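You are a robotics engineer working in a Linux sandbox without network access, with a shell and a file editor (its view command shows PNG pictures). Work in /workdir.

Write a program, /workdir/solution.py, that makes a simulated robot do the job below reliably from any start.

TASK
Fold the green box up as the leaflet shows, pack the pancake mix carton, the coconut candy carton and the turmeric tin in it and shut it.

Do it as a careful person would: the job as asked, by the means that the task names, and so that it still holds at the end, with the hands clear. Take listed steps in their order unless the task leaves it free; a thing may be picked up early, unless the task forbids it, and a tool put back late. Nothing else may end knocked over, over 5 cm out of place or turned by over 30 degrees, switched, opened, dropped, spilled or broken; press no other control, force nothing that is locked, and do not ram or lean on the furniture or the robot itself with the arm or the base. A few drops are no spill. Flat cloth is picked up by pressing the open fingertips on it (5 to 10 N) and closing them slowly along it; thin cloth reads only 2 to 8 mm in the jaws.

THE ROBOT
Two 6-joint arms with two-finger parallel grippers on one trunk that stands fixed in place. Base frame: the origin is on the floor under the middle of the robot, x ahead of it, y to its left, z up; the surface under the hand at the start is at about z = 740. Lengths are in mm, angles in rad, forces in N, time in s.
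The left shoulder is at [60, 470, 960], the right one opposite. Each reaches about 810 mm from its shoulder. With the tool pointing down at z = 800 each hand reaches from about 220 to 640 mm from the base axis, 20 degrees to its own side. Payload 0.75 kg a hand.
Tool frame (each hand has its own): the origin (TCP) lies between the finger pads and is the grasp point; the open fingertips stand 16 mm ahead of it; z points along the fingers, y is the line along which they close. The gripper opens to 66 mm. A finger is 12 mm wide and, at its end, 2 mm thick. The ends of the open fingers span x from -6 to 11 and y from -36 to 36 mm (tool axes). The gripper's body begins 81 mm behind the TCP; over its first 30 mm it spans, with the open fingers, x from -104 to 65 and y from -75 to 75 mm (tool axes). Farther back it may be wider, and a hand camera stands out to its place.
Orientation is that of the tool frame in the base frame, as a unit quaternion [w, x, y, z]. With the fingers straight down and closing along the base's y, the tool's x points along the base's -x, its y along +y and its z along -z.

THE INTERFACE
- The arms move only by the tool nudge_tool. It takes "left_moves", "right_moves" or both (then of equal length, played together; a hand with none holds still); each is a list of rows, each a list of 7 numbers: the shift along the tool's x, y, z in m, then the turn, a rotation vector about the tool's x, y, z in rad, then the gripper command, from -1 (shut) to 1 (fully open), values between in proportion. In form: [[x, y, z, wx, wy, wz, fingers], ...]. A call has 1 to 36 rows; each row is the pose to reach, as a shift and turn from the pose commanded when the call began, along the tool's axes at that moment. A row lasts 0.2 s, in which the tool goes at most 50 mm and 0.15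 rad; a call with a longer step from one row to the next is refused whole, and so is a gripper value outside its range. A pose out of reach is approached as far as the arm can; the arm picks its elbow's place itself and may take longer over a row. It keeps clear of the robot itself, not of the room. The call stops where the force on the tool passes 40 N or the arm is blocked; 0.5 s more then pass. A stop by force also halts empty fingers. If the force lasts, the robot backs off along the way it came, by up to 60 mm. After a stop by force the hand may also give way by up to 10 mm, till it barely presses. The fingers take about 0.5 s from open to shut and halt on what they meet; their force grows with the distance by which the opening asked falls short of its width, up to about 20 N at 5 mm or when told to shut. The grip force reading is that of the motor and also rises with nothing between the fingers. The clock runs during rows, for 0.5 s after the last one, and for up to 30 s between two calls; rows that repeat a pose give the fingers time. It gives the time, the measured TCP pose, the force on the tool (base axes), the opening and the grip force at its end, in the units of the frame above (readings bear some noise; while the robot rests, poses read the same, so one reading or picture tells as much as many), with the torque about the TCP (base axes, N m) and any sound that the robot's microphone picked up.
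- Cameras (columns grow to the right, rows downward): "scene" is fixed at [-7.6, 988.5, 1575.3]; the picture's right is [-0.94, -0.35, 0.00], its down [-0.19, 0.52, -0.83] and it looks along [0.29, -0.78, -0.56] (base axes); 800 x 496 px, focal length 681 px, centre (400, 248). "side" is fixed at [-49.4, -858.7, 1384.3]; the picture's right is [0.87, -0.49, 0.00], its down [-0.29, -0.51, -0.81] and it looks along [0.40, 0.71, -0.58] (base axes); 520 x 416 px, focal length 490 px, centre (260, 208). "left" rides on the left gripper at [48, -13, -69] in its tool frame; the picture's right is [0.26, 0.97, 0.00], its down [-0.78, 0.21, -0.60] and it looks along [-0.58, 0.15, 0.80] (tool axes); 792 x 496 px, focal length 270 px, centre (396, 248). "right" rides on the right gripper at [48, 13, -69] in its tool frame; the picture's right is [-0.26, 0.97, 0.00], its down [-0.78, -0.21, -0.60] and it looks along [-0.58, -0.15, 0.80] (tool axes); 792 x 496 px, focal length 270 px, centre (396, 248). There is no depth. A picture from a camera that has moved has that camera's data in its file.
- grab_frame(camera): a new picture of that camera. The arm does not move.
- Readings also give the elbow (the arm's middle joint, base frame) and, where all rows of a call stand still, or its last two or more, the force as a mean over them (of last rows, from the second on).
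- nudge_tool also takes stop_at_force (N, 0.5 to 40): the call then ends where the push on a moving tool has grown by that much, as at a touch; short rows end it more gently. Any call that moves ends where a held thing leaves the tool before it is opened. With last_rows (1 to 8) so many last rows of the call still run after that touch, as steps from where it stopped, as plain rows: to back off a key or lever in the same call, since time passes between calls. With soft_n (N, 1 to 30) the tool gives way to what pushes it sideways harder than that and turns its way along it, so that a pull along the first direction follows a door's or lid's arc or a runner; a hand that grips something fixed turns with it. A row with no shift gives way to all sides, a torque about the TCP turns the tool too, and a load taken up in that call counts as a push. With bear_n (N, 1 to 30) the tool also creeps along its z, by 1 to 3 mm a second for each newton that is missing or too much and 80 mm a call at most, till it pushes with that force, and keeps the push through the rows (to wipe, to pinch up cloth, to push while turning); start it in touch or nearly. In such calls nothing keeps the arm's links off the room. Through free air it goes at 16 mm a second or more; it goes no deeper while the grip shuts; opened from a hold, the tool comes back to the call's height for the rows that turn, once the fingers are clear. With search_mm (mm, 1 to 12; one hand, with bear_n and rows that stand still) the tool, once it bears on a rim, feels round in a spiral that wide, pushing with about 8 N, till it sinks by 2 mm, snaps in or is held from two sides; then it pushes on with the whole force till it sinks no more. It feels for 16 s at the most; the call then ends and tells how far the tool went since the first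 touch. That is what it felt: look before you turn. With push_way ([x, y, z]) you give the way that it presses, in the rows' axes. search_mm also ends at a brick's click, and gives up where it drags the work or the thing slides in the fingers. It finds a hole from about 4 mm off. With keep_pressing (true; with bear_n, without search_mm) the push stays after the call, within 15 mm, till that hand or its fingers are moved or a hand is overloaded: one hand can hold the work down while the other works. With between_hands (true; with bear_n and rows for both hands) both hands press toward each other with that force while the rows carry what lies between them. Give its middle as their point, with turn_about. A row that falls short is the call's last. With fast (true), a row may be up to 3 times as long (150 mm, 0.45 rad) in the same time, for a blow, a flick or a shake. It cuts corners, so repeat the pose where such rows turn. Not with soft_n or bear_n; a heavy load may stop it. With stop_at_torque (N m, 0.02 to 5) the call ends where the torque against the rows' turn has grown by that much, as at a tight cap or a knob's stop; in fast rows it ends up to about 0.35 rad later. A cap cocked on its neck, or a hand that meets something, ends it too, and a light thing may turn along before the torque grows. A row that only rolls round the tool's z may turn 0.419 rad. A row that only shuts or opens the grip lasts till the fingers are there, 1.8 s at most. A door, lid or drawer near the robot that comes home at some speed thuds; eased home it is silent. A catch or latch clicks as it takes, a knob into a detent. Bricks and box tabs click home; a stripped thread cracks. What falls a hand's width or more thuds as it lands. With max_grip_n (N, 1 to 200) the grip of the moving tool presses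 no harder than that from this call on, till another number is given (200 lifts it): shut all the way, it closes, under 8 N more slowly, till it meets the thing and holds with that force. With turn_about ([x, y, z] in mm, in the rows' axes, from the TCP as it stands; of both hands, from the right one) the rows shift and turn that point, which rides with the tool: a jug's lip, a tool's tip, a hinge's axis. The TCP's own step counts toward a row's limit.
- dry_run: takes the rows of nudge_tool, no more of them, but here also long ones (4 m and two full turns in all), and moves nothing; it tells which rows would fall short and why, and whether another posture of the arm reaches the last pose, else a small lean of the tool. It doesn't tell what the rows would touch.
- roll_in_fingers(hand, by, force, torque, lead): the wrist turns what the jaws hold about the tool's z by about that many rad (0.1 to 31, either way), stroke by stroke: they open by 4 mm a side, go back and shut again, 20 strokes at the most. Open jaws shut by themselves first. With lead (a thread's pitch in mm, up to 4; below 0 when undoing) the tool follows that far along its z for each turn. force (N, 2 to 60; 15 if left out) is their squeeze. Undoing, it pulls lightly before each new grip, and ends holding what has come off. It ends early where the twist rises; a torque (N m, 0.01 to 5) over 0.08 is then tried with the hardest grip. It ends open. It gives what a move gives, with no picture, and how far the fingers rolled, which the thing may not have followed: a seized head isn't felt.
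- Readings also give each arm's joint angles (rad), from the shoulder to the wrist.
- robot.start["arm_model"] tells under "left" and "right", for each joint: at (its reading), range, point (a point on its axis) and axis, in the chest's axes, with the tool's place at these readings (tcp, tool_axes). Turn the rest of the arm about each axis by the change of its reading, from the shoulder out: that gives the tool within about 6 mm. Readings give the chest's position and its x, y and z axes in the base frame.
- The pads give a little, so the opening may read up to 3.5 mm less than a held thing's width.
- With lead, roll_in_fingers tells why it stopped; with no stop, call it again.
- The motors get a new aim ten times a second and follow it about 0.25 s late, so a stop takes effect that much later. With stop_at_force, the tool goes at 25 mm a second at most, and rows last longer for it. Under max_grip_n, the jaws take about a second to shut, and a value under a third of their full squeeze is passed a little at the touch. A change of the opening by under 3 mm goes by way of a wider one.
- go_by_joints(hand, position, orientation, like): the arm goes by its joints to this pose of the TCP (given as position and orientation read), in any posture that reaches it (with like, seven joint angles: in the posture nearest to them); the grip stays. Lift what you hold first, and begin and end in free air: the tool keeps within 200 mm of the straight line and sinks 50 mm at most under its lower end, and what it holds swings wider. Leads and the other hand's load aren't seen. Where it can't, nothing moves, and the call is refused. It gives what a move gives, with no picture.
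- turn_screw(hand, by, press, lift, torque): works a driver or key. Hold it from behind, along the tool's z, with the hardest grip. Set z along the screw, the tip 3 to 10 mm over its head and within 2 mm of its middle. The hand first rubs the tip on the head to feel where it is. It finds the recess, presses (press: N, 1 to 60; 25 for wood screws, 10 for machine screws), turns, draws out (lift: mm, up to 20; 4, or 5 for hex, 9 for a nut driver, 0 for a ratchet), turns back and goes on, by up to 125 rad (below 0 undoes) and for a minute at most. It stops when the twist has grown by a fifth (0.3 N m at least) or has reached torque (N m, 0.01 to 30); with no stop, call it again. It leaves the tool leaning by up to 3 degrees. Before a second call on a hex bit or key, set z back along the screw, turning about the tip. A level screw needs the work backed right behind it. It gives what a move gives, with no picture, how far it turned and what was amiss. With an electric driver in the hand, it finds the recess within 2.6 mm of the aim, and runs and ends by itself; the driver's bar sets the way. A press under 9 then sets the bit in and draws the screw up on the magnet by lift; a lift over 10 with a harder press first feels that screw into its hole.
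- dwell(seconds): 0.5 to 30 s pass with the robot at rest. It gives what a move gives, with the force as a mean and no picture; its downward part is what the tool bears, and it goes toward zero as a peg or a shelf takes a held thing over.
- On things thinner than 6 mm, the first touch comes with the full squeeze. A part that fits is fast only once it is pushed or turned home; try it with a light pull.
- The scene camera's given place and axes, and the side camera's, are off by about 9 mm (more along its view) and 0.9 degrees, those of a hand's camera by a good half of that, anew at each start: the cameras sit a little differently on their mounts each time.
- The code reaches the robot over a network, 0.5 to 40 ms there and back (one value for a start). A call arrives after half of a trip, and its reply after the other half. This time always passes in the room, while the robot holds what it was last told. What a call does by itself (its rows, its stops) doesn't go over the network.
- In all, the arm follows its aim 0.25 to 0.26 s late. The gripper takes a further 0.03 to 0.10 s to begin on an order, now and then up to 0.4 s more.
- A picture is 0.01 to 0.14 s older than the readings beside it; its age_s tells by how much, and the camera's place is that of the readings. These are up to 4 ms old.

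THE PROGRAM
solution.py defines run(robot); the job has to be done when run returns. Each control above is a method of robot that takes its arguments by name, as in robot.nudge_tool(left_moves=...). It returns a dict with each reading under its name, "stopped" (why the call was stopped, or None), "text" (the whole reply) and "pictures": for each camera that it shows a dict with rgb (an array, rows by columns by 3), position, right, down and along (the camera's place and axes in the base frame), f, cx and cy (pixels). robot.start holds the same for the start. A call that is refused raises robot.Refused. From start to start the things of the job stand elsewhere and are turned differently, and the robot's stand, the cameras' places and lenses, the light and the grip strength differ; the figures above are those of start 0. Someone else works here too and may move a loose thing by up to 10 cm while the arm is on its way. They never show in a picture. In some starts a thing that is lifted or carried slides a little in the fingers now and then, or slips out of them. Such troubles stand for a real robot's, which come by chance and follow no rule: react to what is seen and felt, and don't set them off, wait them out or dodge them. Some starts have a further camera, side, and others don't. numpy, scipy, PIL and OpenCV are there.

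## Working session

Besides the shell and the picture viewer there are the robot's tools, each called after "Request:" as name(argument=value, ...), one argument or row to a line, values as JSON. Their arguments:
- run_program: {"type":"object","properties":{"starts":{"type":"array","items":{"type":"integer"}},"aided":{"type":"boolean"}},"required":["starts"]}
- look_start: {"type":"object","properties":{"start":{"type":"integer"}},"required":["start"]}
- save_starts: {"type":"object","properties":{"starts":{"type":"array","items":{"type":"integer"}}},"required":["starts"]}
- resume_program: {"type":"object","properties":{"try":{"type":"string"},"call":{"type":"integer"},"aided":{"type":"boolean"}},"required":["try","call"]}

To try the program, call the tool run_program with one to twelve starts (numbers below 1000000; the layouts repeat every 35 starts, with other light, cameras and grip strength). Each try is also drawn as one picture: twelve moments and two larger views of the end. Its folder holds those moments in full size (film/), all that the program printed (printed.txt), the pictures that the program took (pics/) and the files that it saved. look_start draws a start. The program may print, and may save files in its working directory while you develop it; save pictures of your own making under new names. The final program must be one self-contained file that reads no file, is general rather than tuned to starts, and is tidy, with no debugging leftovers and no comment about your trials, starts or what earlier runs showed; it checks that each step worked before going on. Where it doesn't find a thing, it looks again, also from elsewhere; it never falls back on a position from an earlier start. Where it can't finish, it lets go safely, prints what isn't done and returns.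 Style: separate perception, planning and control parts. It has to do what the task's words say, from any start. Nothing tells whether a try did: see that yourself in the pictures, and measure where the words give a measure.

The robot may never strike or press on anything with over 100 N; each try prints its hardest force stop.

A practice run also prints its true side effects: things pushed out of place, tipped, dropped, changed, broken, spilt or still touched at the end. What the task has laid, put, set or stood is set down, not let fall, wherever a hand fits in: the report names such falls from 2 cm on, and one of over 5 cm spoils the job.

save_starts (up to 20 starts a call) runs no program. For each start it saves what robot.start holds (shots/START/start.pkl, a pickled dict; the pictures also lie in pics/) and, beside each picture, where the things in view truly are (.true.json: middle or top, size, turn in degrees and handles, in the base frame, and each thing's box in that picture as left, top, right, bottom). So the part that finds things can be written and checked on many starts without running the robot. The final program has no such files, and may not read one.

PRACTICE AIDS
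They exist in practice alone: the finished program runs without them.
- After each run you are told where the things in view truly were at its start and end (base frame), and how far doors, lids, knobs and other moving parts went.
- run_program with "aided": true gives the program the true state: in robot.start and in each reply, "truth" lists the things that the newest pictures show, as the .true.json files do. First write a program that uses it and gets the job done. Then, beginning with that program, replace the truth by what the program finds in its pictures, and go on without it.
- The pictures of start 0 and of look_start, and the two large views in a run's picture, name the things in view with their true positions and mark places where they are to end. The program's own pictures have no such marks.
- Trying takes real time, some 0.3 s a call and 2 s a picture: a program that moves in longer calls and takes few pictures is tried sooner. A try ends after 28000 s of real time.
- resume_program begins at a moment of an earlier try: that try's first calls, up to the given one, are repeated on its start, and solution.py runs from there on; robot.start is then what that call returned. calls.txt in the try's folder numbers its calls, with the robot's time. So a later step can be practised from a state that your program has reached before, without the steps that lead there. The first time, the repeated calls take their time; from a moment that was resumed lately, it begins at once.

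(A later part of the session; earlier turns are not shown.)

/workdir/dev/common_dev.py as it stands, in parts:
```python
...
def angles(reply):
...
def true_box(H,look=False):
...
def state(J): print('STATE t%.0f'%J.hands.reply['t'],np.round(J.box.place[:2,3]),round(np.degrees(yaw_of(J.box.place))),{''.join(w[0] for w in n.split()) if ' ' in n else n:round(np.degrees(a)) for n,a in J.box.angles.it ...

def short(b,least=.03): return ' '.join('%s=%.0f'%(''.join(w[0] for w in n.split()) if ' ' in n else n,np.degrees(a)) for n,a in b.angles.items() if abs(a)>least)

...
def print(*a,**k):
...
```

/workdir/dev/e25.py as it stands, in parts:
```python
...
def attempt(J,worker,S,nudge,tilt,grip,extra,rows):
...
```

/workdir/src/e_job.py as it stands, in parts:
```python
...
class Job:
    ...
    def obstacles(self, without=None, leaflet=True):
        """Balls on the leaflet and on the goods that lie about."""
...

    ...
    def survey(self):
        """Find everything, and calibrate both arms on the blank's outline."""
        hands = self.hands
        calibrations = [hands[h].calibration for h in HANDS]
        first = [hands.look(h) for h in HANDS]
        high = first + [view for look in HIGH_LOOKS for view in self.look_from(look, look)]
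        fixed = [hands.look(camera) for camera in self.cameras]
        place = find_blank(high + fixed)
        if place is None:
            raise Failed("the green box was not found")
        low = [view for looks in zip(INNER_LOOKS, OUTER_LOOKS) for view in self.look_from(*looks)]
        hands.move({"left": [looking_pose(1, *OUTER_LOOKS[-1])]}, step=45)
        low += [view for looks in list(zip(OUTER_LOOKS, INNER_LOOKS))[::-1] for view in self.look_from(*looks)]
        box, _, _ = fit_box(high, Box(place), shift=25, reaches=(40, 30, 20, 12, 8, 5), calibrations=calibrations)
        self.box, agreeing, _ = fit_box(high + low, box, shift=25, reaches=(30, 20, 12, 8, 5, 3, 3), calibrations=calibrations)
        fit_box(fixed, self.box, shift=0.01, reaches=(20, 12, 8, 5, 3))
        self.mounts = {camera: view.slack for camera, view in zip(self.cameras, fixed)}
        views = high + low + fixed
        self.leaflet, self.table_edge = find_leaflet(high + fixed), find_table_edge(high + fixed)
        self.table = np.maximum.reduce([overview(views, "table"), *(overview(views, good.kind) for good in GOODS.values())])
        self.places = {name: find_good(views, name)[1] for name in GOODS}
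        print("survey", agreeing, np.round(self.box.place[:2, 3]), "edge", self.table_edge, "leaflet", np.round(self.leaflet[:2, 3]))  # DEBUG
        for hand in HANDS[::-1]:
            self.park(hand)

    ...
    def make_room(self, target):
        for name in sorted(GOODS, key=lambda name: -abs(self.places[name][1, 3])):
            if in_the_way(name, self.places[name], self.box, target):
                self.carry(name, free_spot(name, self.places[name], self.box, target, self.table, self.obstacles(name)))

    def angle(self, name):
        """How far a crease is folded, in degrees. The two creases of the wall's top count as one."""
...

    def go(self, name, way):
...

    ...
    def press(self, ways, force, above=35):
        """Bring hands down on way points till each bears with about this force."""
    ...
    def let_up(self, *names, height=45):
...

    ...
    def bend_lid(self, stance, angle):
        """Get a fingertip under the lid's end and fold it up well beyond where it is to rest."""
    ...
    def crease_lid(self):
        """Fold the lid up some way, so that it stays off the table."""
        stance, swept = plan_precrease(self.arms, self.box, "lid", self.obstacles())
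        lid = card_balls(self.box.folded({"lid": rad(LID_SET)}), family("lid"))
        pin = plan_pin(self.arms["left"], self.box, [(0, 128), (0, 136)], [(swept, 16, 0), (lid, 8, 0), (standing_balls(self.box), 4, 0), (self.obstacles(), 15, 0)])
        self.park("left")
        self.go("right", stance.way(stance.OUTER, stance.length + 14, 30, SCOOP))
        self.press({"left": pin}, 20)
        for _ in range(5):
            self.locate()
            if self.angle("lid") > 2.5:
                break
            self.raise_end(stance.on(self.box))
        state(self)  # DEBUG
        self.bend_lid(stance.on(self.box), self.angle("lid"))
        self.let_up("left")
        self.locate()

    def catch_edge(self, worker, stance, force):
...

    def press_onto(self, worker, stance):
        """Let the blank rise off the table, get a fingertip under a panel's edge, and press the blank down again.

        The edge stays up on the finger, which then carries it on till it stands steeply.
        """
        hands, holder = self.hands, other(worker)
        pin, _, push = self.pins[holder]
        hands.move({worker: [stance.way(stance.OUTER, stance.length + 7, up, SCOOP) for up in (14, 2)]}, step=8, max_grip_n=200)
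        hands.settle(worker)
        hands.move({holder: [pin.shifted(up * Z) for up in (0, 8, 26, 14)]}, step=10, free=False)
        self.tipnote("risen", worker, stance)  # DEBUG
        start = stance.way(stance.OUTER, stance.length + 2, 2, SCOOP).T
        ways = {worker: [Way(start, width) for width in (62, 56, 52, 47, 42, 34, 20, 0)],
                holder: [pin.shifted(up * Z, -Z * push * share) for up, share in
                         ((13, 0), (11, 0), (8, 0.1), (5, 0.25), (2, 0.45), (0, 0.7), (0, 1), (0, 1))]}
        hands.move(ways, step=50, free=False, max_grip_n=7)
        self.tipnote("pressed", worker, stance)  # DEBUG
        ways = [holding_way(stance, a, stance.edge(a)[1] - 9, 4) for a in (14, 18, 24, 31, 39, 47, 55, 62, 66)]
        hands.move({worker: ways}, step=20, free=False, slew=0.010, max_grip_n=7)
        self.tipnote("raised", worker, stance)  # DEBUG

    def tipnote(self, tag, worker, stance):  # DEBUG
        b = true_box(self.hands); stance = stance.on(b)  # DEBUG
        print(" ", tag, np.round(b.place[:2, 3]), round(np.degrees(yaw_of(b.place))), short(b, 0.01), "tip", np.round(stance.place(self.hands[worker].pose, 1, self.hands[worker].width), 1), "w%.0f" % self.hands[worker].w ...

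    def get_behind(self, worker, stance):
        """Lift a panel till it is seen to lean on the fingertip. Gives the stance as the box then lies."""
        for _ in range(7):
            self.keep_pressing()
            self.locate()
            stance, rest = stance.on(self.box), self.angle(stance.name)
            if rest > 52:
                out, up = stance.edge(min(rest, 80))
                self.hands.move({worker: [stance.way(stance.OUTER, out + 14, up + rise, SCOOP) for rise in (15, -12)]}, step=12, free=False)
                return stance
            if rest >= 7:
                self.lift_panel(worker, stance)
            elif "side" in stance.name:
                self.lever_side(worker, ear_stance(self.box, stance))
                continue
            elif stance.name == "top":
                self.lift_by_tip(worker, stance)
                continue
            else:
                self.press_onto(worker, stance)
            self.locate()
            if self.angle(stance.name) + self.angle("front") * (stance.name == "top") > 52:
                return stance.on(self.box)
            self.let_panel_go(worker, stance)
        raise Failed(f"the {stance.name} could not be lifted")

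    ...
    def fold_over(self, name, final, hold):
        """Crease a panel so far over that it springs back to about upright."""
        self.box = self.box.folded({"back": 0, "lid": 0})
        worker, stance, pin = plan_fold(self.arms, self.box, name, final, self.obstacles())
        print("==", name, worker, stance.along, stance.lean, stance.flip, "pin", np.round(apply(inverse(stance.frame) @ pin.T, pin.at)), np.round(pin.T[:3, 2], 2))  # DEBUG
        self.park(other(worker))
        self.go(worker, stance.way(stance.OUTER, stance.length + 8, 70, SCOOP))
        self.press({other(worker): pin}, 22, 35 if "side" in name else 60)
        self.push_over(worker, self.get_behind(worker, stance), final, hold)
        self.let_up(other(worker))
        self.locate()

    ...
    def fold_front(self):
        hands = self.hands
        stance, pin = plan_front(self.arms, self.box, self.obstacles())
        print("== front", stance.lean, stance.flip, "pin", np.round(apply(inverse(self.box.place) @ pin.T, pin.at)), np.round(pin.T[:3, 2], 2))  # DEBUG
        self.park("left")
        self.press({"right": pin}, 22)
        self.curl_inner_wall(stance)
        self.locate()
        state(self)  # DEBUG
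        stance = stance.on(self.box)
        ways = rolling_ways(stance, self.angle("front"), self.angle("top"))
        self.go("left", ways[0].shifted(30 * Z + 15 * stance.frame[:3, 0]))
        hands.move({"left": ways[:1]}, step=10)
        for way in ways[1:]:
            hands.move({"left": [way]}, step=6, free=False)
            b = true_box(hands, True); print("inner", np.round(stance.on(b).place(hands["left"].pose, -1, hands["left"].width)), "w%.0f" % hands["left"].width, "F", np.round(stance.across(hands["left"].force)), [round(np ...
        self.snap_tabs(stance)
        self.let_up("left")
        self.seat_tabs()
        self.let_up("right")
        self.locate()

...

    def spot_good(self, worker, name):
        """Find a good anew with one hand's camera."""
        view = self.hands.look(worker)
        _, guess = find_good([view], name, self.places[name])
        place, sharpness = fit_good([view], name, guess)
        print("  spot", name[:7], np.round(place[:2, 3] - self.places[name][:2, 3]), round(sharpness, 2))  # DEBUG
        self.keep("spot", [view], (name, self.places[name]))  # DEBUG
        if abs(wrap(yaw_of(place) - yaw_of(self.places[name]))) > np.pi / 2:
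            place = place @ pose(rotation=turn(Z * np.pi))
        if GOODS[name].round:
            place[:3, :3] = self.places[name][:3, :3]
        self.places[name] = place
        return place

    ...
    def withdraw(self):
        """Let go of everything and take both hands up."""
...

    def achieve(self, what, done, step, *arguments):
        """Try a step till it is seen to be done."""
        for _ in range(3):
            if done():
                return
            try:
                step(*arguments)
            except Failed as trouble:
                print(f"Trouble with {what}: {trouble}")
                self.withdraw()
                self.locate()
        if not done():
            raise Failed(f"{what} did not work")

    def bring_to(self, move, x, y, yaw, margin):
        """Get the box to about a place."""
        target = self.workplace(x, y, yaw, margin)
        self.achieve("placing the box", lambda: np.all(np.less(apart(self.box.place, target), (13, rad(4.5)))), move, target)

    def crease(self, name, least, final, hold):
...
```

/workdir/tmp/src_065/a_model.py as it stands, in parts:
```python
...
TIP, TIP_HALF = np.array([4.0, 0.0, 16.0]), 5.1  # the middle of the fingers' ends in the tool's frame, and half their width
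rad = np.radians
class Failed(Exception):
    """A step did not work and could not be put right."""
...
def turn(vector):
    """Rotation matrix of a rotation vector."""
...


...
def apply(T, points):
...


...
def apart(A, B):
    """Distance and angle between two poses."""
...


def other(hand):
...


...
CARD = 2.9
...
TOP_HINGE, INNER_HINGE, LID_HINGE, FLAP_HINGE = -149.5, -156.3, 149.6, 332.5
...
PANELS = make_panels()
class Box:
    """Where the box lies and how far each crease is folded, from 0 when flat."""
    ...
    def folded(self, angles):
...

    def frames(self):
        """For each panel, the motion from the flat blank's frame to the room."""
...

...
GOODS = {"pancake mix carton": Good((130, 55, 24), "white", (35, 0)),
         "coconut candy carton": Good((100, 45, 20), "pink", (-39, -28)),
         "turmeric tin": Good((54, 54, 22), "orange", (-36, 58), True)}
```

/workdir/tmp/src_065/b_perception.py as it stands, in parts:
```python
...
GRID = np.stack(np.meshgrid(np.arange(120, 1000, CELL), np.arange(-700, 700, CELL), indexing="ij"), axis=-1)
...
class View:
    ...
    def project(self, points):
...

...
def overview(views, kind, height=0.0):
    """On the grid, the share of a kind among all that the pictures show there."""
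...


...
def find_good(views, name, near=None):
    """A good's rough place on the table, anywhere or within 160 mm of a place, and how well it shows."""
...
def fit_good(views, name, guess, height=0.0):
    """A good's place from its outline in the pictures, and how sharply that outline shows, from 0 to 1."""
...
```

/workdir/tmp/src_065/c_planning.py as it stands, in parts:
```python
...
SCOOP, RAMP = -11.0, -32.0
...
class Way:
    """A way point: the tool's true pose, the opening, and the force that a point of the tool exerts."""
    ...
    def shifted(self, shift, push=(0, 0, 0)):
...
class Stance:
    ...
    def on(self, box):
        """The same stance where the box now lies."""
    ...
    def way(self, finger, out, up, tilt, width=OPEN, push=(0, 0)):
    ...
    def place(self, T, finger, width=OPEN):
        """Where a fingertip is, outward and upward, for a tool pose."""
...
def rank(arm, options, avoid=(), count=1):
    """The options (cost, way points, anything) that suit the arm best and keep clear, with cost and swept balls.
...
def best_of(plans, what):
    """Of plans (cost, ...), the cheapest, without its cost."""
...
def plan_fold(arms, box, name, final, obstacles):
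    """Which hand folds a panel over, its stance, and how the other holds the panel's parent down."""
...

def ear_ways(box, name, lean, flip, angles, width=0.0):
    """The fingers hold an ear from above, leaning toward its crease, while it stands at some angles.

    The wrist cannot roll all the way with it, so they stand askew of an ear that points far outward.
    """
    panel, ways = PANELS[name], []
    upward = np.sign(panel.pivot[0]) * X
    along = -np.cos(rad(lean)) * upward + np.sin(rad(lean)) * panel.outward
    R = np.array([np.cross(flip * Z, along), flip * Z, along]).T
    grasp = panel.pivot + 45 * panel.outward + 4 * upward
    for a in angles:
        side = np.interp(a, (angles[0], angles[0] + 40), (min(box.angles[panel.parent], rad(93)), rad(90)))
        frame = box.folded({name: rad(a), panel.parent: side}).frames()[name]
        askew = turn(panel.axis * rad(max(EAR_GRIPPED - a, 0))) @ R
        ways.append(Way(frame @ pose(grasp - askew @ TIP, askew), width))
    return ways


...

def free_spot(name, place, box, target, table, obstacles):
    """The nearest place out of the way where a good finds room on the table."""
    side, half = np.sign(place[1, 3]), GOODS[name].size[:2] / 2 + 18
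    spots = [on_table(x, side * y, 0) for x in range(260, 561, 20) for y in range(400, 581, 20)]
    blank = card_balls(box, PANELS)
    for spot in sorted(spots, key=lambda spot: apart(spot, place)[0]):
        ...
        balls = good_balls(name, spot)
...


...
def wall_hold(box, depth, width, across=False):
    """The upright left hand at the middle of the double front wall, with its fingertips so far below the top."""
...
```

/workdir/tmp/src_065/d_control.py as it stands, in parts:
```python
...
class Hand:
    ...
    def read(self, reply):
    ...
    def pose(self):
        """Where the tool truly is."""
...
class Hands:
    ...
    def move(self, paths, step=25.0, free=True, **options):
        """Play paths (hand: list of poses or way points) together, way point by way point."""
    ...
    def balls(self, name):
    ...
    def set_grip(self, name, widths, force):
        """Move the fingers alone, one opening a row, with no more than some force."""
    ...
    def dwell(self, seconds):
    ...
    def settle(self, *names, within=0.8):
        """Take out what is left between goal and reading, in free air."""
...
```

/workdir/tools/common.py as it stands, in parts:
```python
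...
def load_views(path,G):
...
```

```bash
cd /workdir; python3 - <<'E'
p='src/c_planning.py'; s=open(p).read()
s=s.replace('''def ear_ways(box, name, lean''','''def pinching_ways(box, name, lean, flip, angles, width=0.0):
    """The fingers pinch a wing or the flap of the raised lid from the lid's end, while it and the lid stand at some angles."""
    side = PANELS[name].outward[0]
    along = turn(Z * rad(-lean * (side or 1))) @ -Y
    R = np.array([np.cross(flip * Z, along), flip * Z, along]).T
    grasp = np.array([107 * side, 295 if side else FLAP_HINGE + 16, CARD / 2])
    return [Way(box.folded({name: rad(a), "lid": rad(lid)}).frames()[name] @ pose(grasp - R @ TIP, R), width) for a, lid in angles]


def plan_pinch(arms, box, name, angles, obstacles):
    """The right hand's hold on a wing or the flap, to turn it through some angles."""
    options = [(abs(lean - 15 * (name != "flap")) / 10, pinching_ways(box, name, lean, flip, angles), (lean, flip))
               for lean, flip in product((0, 20, -20) if name == "flap" else (8, 15, 22), (1, -1))]
    return best_of(rank(arms["right"], options, [(obstacles, 12, 0)]), "the " + name)[0]


def ear_ways(box, name, lean''')
s=s.replace('''def free_spot(name, place, box, target, table, obstacles):''','''def free_spot(name, place, box, target, table, table_edge, obstacles):''')
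s=s.replace('''for x in range(260, 561, 20) for y in range(400, 581, 20)]''','''for x in range(260, 601, 20) for y in range(400, 581, 20) if x > table_edge + half[0]]''')
open(p,'w').write(s)

p='src/e_job.py'; s=open(p).read()
s=s.replace('''        self.table = np.maximum.reduce([overview(views, "table"), *(overview(views, good.kind) for good in GOODS.values())])
        self.places = {name: find_good(views, name)[1] for name in GOODS}
''','''        self.places = {name: find_good(views, name)[1] for name in GOODS}
        covered = cdist(GRID.reshape(-1, 2), self.obstacles(leaflet=False)[:, :2]).min(axis=1) < 28
        self.table = np.maximum(overview(views, "table") + overview(views, "card"), covered.reshape(GRID.shape[:2]))
''')
s=s.replace("target, self.table, self.obstacles(name)))","target, self.table, self.table_edge, self.obstacles(name)))")
a=s.index('    def press_onto'); b=s.index('    def tipnote'); s=s[:a]+s[b:]
s=s.replace('''            else:
                self.press_onto(worker, stance)
''','''            else:
                raise Failed(f"the {stance.name} lies flat")
''')
s=s.replace('''        self.box = self.box.folded({"back": 0, "lid": 0})
        worker, stance, pin = plan_fold(self.arms, self.box, name, final, self.obstacles())
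''','''        worker, stance, pin = plan_fold(self.arms, self.box.folded({"back": 0, "lid": 0}), name, final, self.obstacles())
''')
s=s.replace("stance.length + 8, 70, SCOOP))\n        self.press({other(worker): pin}, 22, 35 if","stance.length + 8, 70 if \"side\" in name else 90, SCOOP))\n        self.press({other(worker): pin}, 22, 35 if")
s=s.replace('''        self.bend_lid(stance.on(self.box), self.angle("lid"))
        self.let_up("left")
        self.locate()
''','''        if self.angle("lid") < 25:
            self.bend_lid(stance.on(self.box), self.angle("lid"))
        for name, least, final, lid in (("far wing", 14, 88, None), ("near wing", 14, 88, None), ("flap", 35, 108, 1)):
            self.locate()
            state(self)  # DEBUG
            if self.angle(name) < least and self.angle("lid") > 15:
                self.turn_pinched(name, final, lid or self.angle("lid"))
        self.let_up("left")
        self.locate()

    def turn_pinched(self, name, final, lid):
        """Pinch a wing or the flap of the raised lid and turn it to some degrees, while the lid comes to some others."""
        hands, first = self.hands, (self.angle(name), self.angle("lid"))
        hold = plan_pinch(self.arms, self.box, name, np.linspace(first, (final, lid), 5), np.vstack([self.obstacles(), hands.balls("left")]))
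        start = pinching_ways(self.box, name, *hold, [first], 36.0)[0]
        self.go("right", start.shifted(-(95 if "wing" in name else 55) * start.T[:3, 2]))
        hands.move({"right": [start]}, step=12)
        hands.settle("right")
        hands.set_grip("right", [0.0] * 3, 200)
        print(" pinched", name, hold, hands["right"].width, short(true_box(hands)))  # DEBUG
        hands.move({"right": pinching_ways(self.box, name, *hold, np.linspace(first, (final, lid), 14))}, step=25, free=False)
        hands.dwell(2.5)
        print(" turned", hands["right"].width, hands["right"].force, short(true_box(hands)), np.round(true_box(hands).place[:2, 3]))  # DEBUG
        back = pinching_ways(self.box, name, *hold, np.linspace((final, lid), (final / 2, max(lid, 6)), 6))
        free = Way(back[-1].T, 30.0)
        hands.move({"right": back + [free, free, free.shifted(-(95 if "wing" in name else 55) * free.T[:3, 2])]}, step=20, free=False)
''')
s=s.replace('''        """Fold the lid up some way, so that it stays off the table."""''','''        """Fold the lid up some way, and crease its wings and its flap while they are in the air."""''')
a=s.index('        self.snap_tabs(stance)\n'); b=s.index('    def spot_good')
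s=s[:a]+'''        self.fix_tabs(stance)
        self.let_up("right")
        self.locate()

    def snap_tabs(self, stance):
        """Pinch the double wall low down, ease it upward till the tabs ride over the floor, and push them into their slots."""
        hands = self.hands

        def pinch(up, width, push=0):
            return Way(stance.way(stance.MIDDLE, -5 - width / 7, up, 0, 0).T, width, -Z * push)

        hands.move({"left": [pinch(25, 28), pinch(8, 28)] + [pinch(8, 0)] * 5}, step=3, free=False, max_grip_n=200)
        for up in (13, 17, 21):
            hands.move({"left": [pinch(up, 0)] * 3}, step=3, free=False)
            print("snap", hands["left"].width)  # DEBUG
            if hands["left"].width < 11:
                break
        for push in (14, 22, 29):
            if hands["left"].force[2] < 25:
                hands.move({"left": [pinch(up - 2, 0, push)] * 6}, free=False)
                print("pushed", hands["left"].force, short(true_box(hands))[:32])  # DEBUG
        hands.move({"left": [pinch(up - 2, width) for width in (0, 14, 20, 30)]}, free=False)

    def fix_tabs(self, stance):
        """Work the inner wall's tabs into their slots, till both are heard to click home."""
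        self.hands.heard = ""
        for _ in range(4):
            self.snap_tabs(stance)
            self.let_up("left", height=55)
            self.press({"left": wall_hold(self.box, 0, 0.0, True)}, 27)
            self.hands.dwell(2)
            print("seated", short(true_box(self.hands))[:32])  # DEBUG
            self.let_up("left")
            if self.hands.heard.count("click") >= 2:
                return
            self.go("left", Way(stance.way(stance.MIDDLE, -14, 75, 0, 0).T, 44.0))
            self.hands.move({"left": [Way(stance.way(stance.MIDDLE, -14, 35, 0, 0).T, 44.0)]}, step=10, free=False)
        raise Failed("the tabs did not click home")

'''+s[b:]
s=s.replace('''        self.achieve("placing the box", lambda: np.all(np.less(apart(self.box.place, target), (13, rad(4.5)))), move, target)
''','''        for near in ((13, rad(4.5)), (15, rad(6)), (22, rad(8))):
            if np.any(np.greater(apart(self.box.place, target), near)):
                self.attempt("placing the box", move, target)
''')
a=s.index('    def achieve'); b=s.index('    def bring_to')
s=s[:a]+'''    def attempt(self, what, step, *arguments):
        try:
            step(*arguments)
        except Failed as trouble:
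            print(f"Trouble with {what}: {trouble}")
            self.withdraw()
            self.locate()

    def achieve(self, what, done, step, *arguments):
        """Try a step till it is seen to be done."""
        for _ in range(3):
            if not done():
                self.attempt(what, step, *arguments)
        if not done():
            raise Failed(f"{what} did not work")

'''+s[b:]
open(p,'w').write(s)
E
cat > tools/t20.py <<'E'
import sys,os,glob,pickle; sys.path[:0]=['/workdir','/workdir/tools']; os.environ['MOCK']='1'
import numpy as np, solution as S, common
import inspect; 
for f in sorted(glob.glob('/workdir/runs/06[0-6]*/k*spot.pkl')):
    views,(name,was)=common.load_views(f)[:2] if False else (None,pickle.load(open(f,'rb'))['extra'])
    views=common.load_views(f); views=views[0] if isinstance(views,tuple) else views
    p1,s1=S.fit_good(views,name,was); c,g=S.find_good(views,name,was); p2,s2=S.fit_good(views,name,g)
    print(f[14:-9],name[:4],np.round(p1[:2,3]-was[:2,3]),'%.2f'%s1,'|',np.round(p2[:2,3]-was[:2,3]),'%.2f c%.2f'%(s2,c))
E
tools/build.sh dev/common_dev.py dev/e29.py; grep -n "def load_views" -A14 tools/common.py; python3 tools/t20.py
```

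```text
16:def load_views(path,G):
17-    "G = globals of the solution code"
18-    d=pickle.load(open(path,'rb')); s0=start(0)
19-    cal={h:G['Calibration'](G['Arm'](h,s0)) for h in ('left','right')}
20-    V=[]
21-    for v in d['views']:
22-        g=v['given']
23-        p=dict(rgb=cv2.imdecode(v['rgb'],1)[:,:,::-1 if v.get('bgr') else 1].copy(),f=v['f'],cx=v['c'][0],cy=v['c'][1],position=g[:3,3],right=g[:3,0],down=g[:3,1],along=g[:3,2])
24-        if v['hand']: cal[v['hand']].values=v['values']
25-        V.append(G['View'](p,cal[v['hand']],v['q']) if v['hand'] else G['View'](p))
26-        if 'slack' in v and not v['hand']: V[-1].slack=v['slack']; V[-1].update()
27-    return V,cal,d['extra']
28-def sheet(images,cols,scale=0.5):
29-    h,w=int(496*scale),int(800*scale)
30-    out=np.zeros((h*((len(images)+cols-1)//cols),w*cols,3),np.uint8)Traceback (most recent call last):
  File "/workdir/tools/t20.py", line 6, in <module>
    views=common.load_views(f); views=views[0] if isinstance(views,tuple) else views
TypeError: load_views() missing 1 required positional argument: 'G'
```

```bash
cd /workdir; python3 - <<'E'
s=open('tools/t20.py').read()
a=s.index("    views,(name"); b=s.index("    p1,s1")
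open('tools/t20.py','w').write(s[:a]+"    views,_,(name,was)=common.load_views(f,vars(S))\n"+s[b:])
E
python3 tools/t20.py
```

```text
060_start11/k001 panc [-0.  2.] 0.73 | [  35. -216.] 0.35 c1.48
060_start13/k001 coco [-0. -2.] 0.93 | [-0. -2.] 0.93 c1.80
060_start13/k002 panc [3. 2.] 0.89 | [3. 2.] 0.89 c1.73
060_start13/k003 turm [ 1. -1.] 0.74 | [ 1. -1.] 0.74 c1.91
060_start25/k001 turm [-4. -1.] 0.72 | [-4. -1.] 0.72 c1.93
060_start25/k002 coco [0. 0.] 0.99 | [0. 0.] 0.99 c1.83
060_start30/k001 panc [-1.  2.] 0.79 | [-1.  2.] 0.79 c1.48
060_start5/k001 panc [1. 9.] 0.68 | [ 2. 12.] 0.69 c1.44
060_start9/k001 coco [-1. -1.] 1.00 | [-1. -1.] 1.00 c1.77
061_start25/k005 panc [-2.  4.] 0.75 | [-2.  4.] 0.75 c1.45
062_start25/k002 panc [-2.  4.] 0.73 | [-2.  4.] 0.73 c1.41
066_start0/k001 coco [-1. -1.] 0.97 | [-1. -1.] 0.97 c1.89
066_start0/k002 turm [ 2. -2.] 0.62 | [ 2. -2.] 0.62 c1.89
066_start11/k001 panc [1. 2.] 0.73 | [  41. -216.] 0.35 c1.48
066_start11/k002 panc [22. -6.] 0.34 | [31. -5.] 0.34 c1.21
066_start11/k003 panc [37. -2.] 0.27 | [144.   0.] 0.29 c1.24
066_start11/k004 panc [-1. -8.] 0.29 | [-126.   -8.] 0.30 c1.04
066_start11/k005 panc [26. -2.] 0.25 | [143.  16.] 0.05 c1.06
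066_start13/k001 coco [ 0. -3.] 0.93 | [ 0. -3.] 0.93 c1.80
066_start13/k002 panc [3. 2.] 0.89 | [3. 2.] 0.89 c1.75
066_start13/k003 turm [ 1. -2.] 0.70 | [ 1. -2.] 0.70 c1.95
066_start20/k001 turm [-2. -1.] 0.79 | [-2. -1.] 0.79 c1.88
066_start25/k001 turm [-0. -1.] 0.69 | [-0. -1.] 0.69 c1.92
066_start25/k002 coco [-0.  1.] 0.99 | [-0.  1.] 0.99 c1.83
066_start7/k001 coco [-1. -0.] 1.00 | [-1. -0.] 1.00 c1.76
066_start7/k002 turm [2. 0.] 0.44 | [3. 0.] 0.43 c1.49
```

```bash
cd /workdir; cat > tools/t21.py <<'E'
import sys,os,glob,pickle; sys.path[:0]=['/workdir','/workdir/tools']; os.environ['MOCK']='1'
import numpy as np, cv2, solution as S, common
ims=[]
for a in sys.argv[2:]:
    V,_,e=common.load_views(glob.glob('/workdir/runs/%s/k%03d_*.pkl'%(sys.argv[1],int(a)))[0],vars(S))
    print(a,S.short(S.Box(e['place'],e['angles'])))
    ims.append(np.hstack([cv2.resize(v.rgb[:,:,::-1],(600,376),interpolation=cv2.INTER_AREA) for v in V[:3]]))
cv2.imwrite('/workdir/tmp/v.png',np.vstack(ims))
E
ls runs/066_start3/ | grep -c loc; python3 tools/t21.py 066_start3 5 8 14 21
```

```text
61
5 fs=13 fbe=26
8 fs=92 ffe=-30 fbe=-22
14 ns=91 nfe=-19 nbe=-29 fs=92 ffe=-30 fbe=-21
21 top=12 ns=89 nfe=87 nbe=90 fs=90 ffe=87 fbe=91
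```

View /workdir/tmp/v.png

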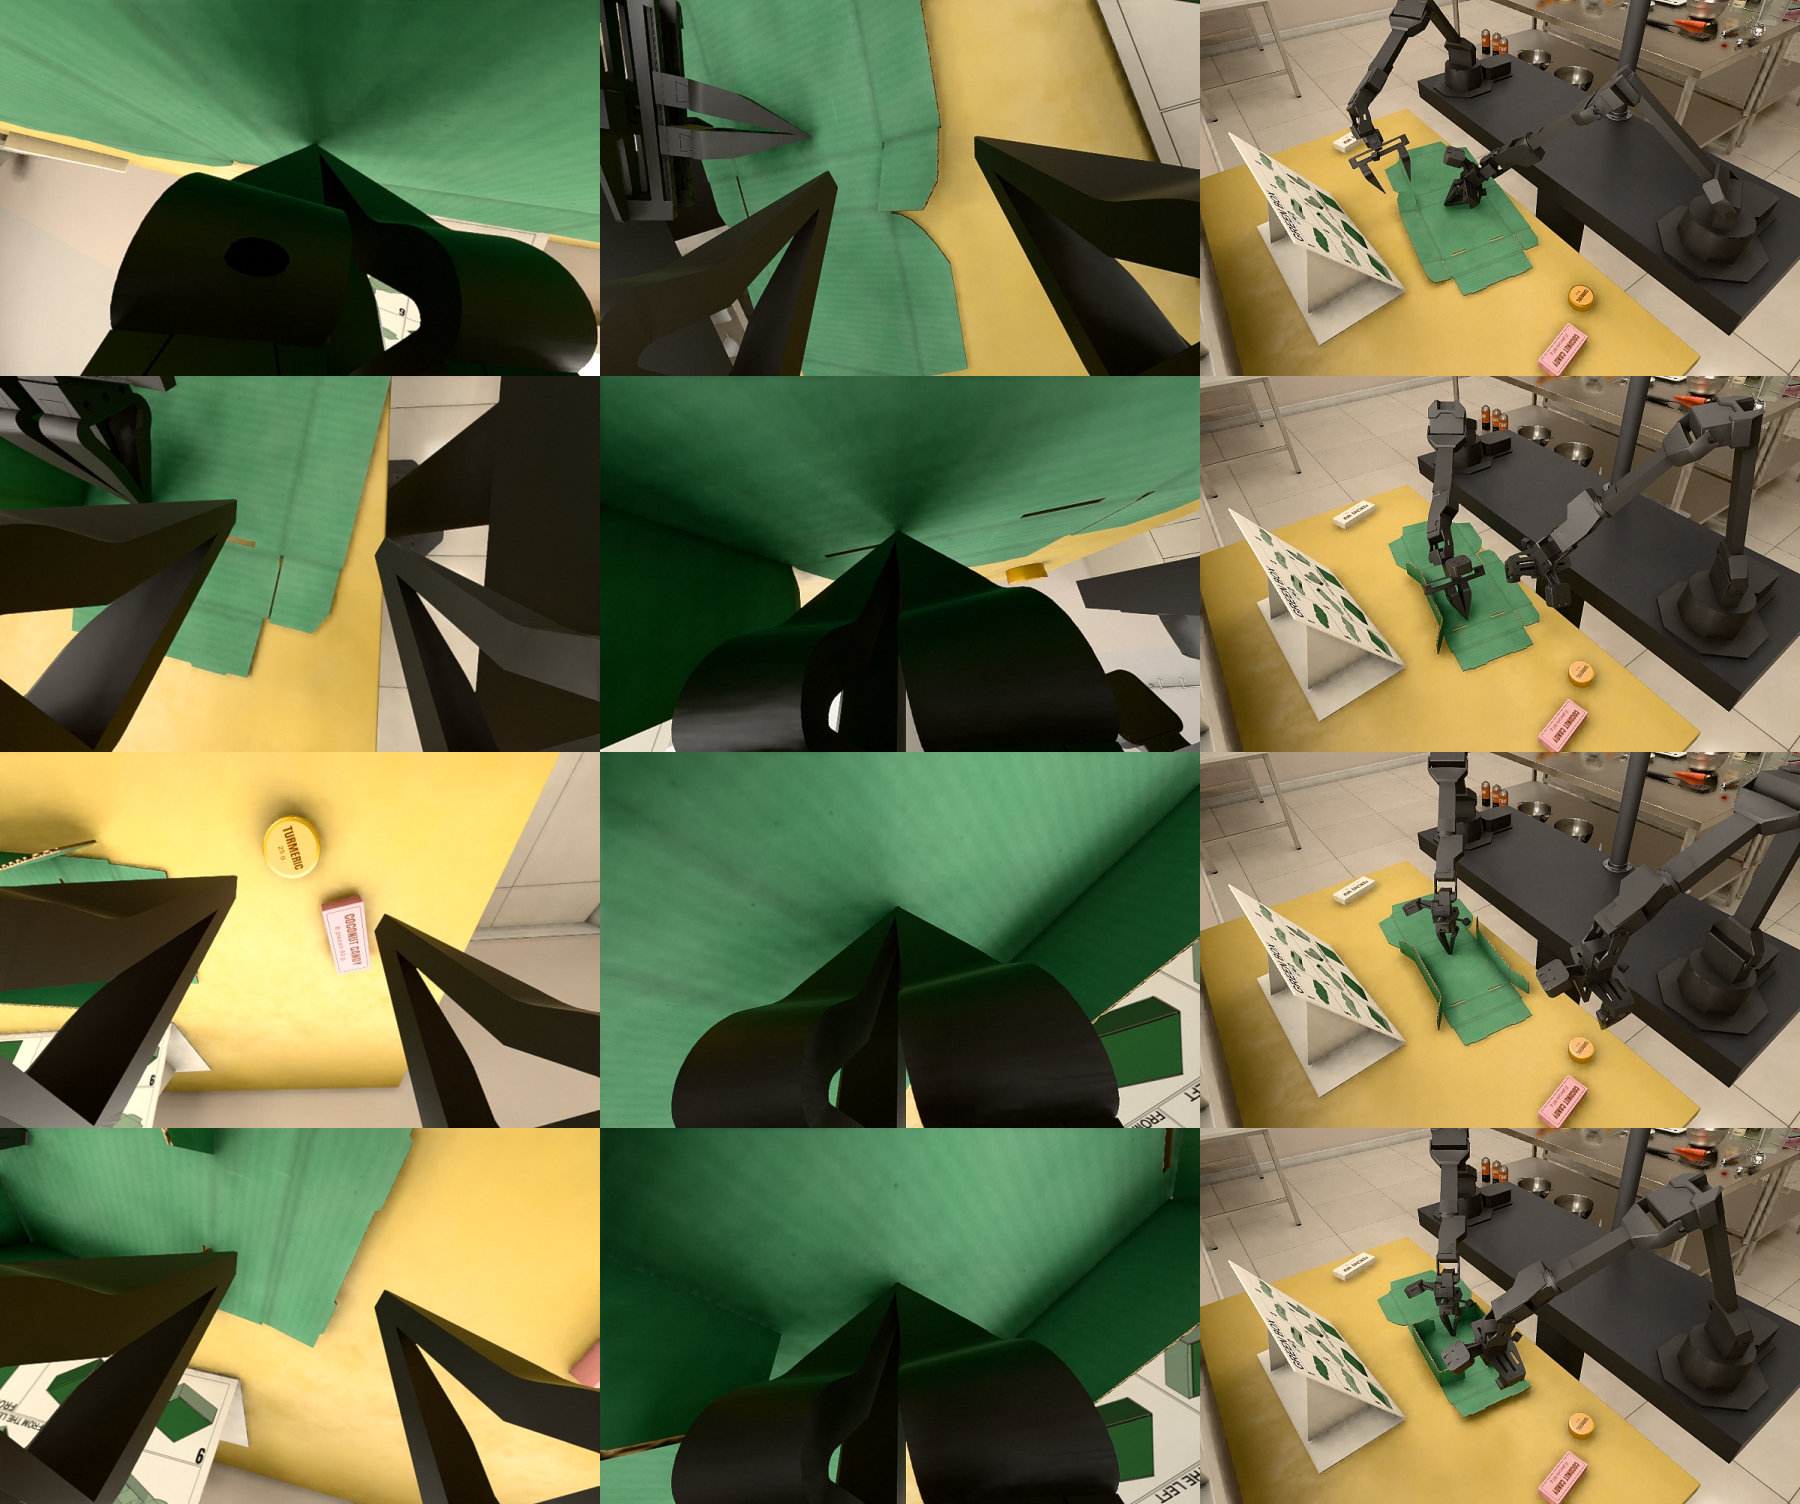

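```bash
cd /workdir; cat > tools/t22.py <<'E'
import sys,os,glob,pickle; sys.path[:0]=['/workdir','/workdir/tools']; os.environ['MOCK']='1'
import numpy as np, cv2, solution as S, common
rows=[]
for run in ('066_start25','066_start12','066_start13'):
    fs=sorted(glob.glob('/workdir/runs/%s/k*loc.pkl'%run)); es=[pickle.load(open(f,'rb'))['extra'] for f in fs]
    pick=lambda c:[f for f,e in zip(fs,es) if c({n:np.degrees(a) for n,a in e['angles'].items()})][0]
    ims=[]
    for f in (pick(lambda a:a['far side']>55),pick(lambda a:a['near side']>88),pick(lambda a:a['far back ear']>80),pick(lambda a:a['lid']>25)):
        V,_,e=common.load_views(f,vars(S)); v=V[2]; c=v.project(S.apply(e['place'],(0,60,20))).astype(int)
        im=np.pad(v.rgb,((150,150),(150,150),(0,0)))[c[1]+150-105:c[1]+150+105,c[0]+150-105:c[0]+150+105,::-1]
        ims.append(cv2.resize(im,None,fx=2,fy=2,interpolation=cv2.INTER_CUBIC))
    rows.append(np.hstack(ims))
cv2.imwrite('/workdir/tmp/v.png',np.vstack(rows))
print(np.array([np.r_[s,common.start(s)['pictures']['scene']['position'],common.start(s)['pictures']['scene']['f'],'side' in common.start(s)['pictures']] for s in range(0,35,2)]).astype(int).tolist())
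E
python3 tools/t22.py; sed -n 32,75p src/a_model.py
```

```text
[[0, -7, 988, 1575, 681, 1], [2, 91, -872, 1798, 663, 1], [4, 6, 1267, 1964, 681, 1], [6, 331, 468, 1654, 418, 1], [8, -325, -841, 1672, 681, 1], [10, 298, -837, 1400, 527, 1], [12, 196, -779, 1449, 540, 1], [14, 63, -1481, 1787, 681, 1], [16, 703, -573, 1581, 486, 1], [18, 593, -654, 1666, 413, 1], [20, 173, -726, 1533, 451, 1], [22, 216, 873, 1406, 584, 1], [24, 536, -616, 1579, 455, 1], [26, 94, -864, 1467, 681, 1], [28, 58, -650, 1650, 578, 1], [30, -140, 800, 1381, 647, 1], [32, -558, 973, 2108, 681, 1], [34, 143, -659, 1565, 504, 1]]
def unit(v):
    v = np.asarray(v, float)
    return v / np.linalg.norm(v)


def turn(vector):
    """Rotation matrix of a rotation vector."""
    return cv2.Rodrigues(np.asarray(vector, float))[0]


def turn_vector(matrix):
    return Rotation.from_matrix(matrix).as_rotvec()


def pose(position=(0, 0, 0), rotation=None):
    T = np.eye(4)
    T[:3, 3] = position
    if rotation is not None:
        T[:3, :3] = rotation
    return T


def inverse(T):
    return pose(-T[:3, :3].T @ T[:3, 3], T[:3, :3].T)


def apply(T, points):
    return np.asarray(points, float) @ T[:3, :3].T + T[:3, 3]


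def about(point, vector):
    """The motion that turns by a rotation vector about a point."""
    R = turn(vector)
    return pose(np.asarray(point, float) - R @ point, R)


def on_table(x, y, yaw):
    return pose((x, y, TABLE_Z), turn(Z * yaw))


def yaw_of(T):
    return np.arctan2(T[1, 0], T[0, 0])
```

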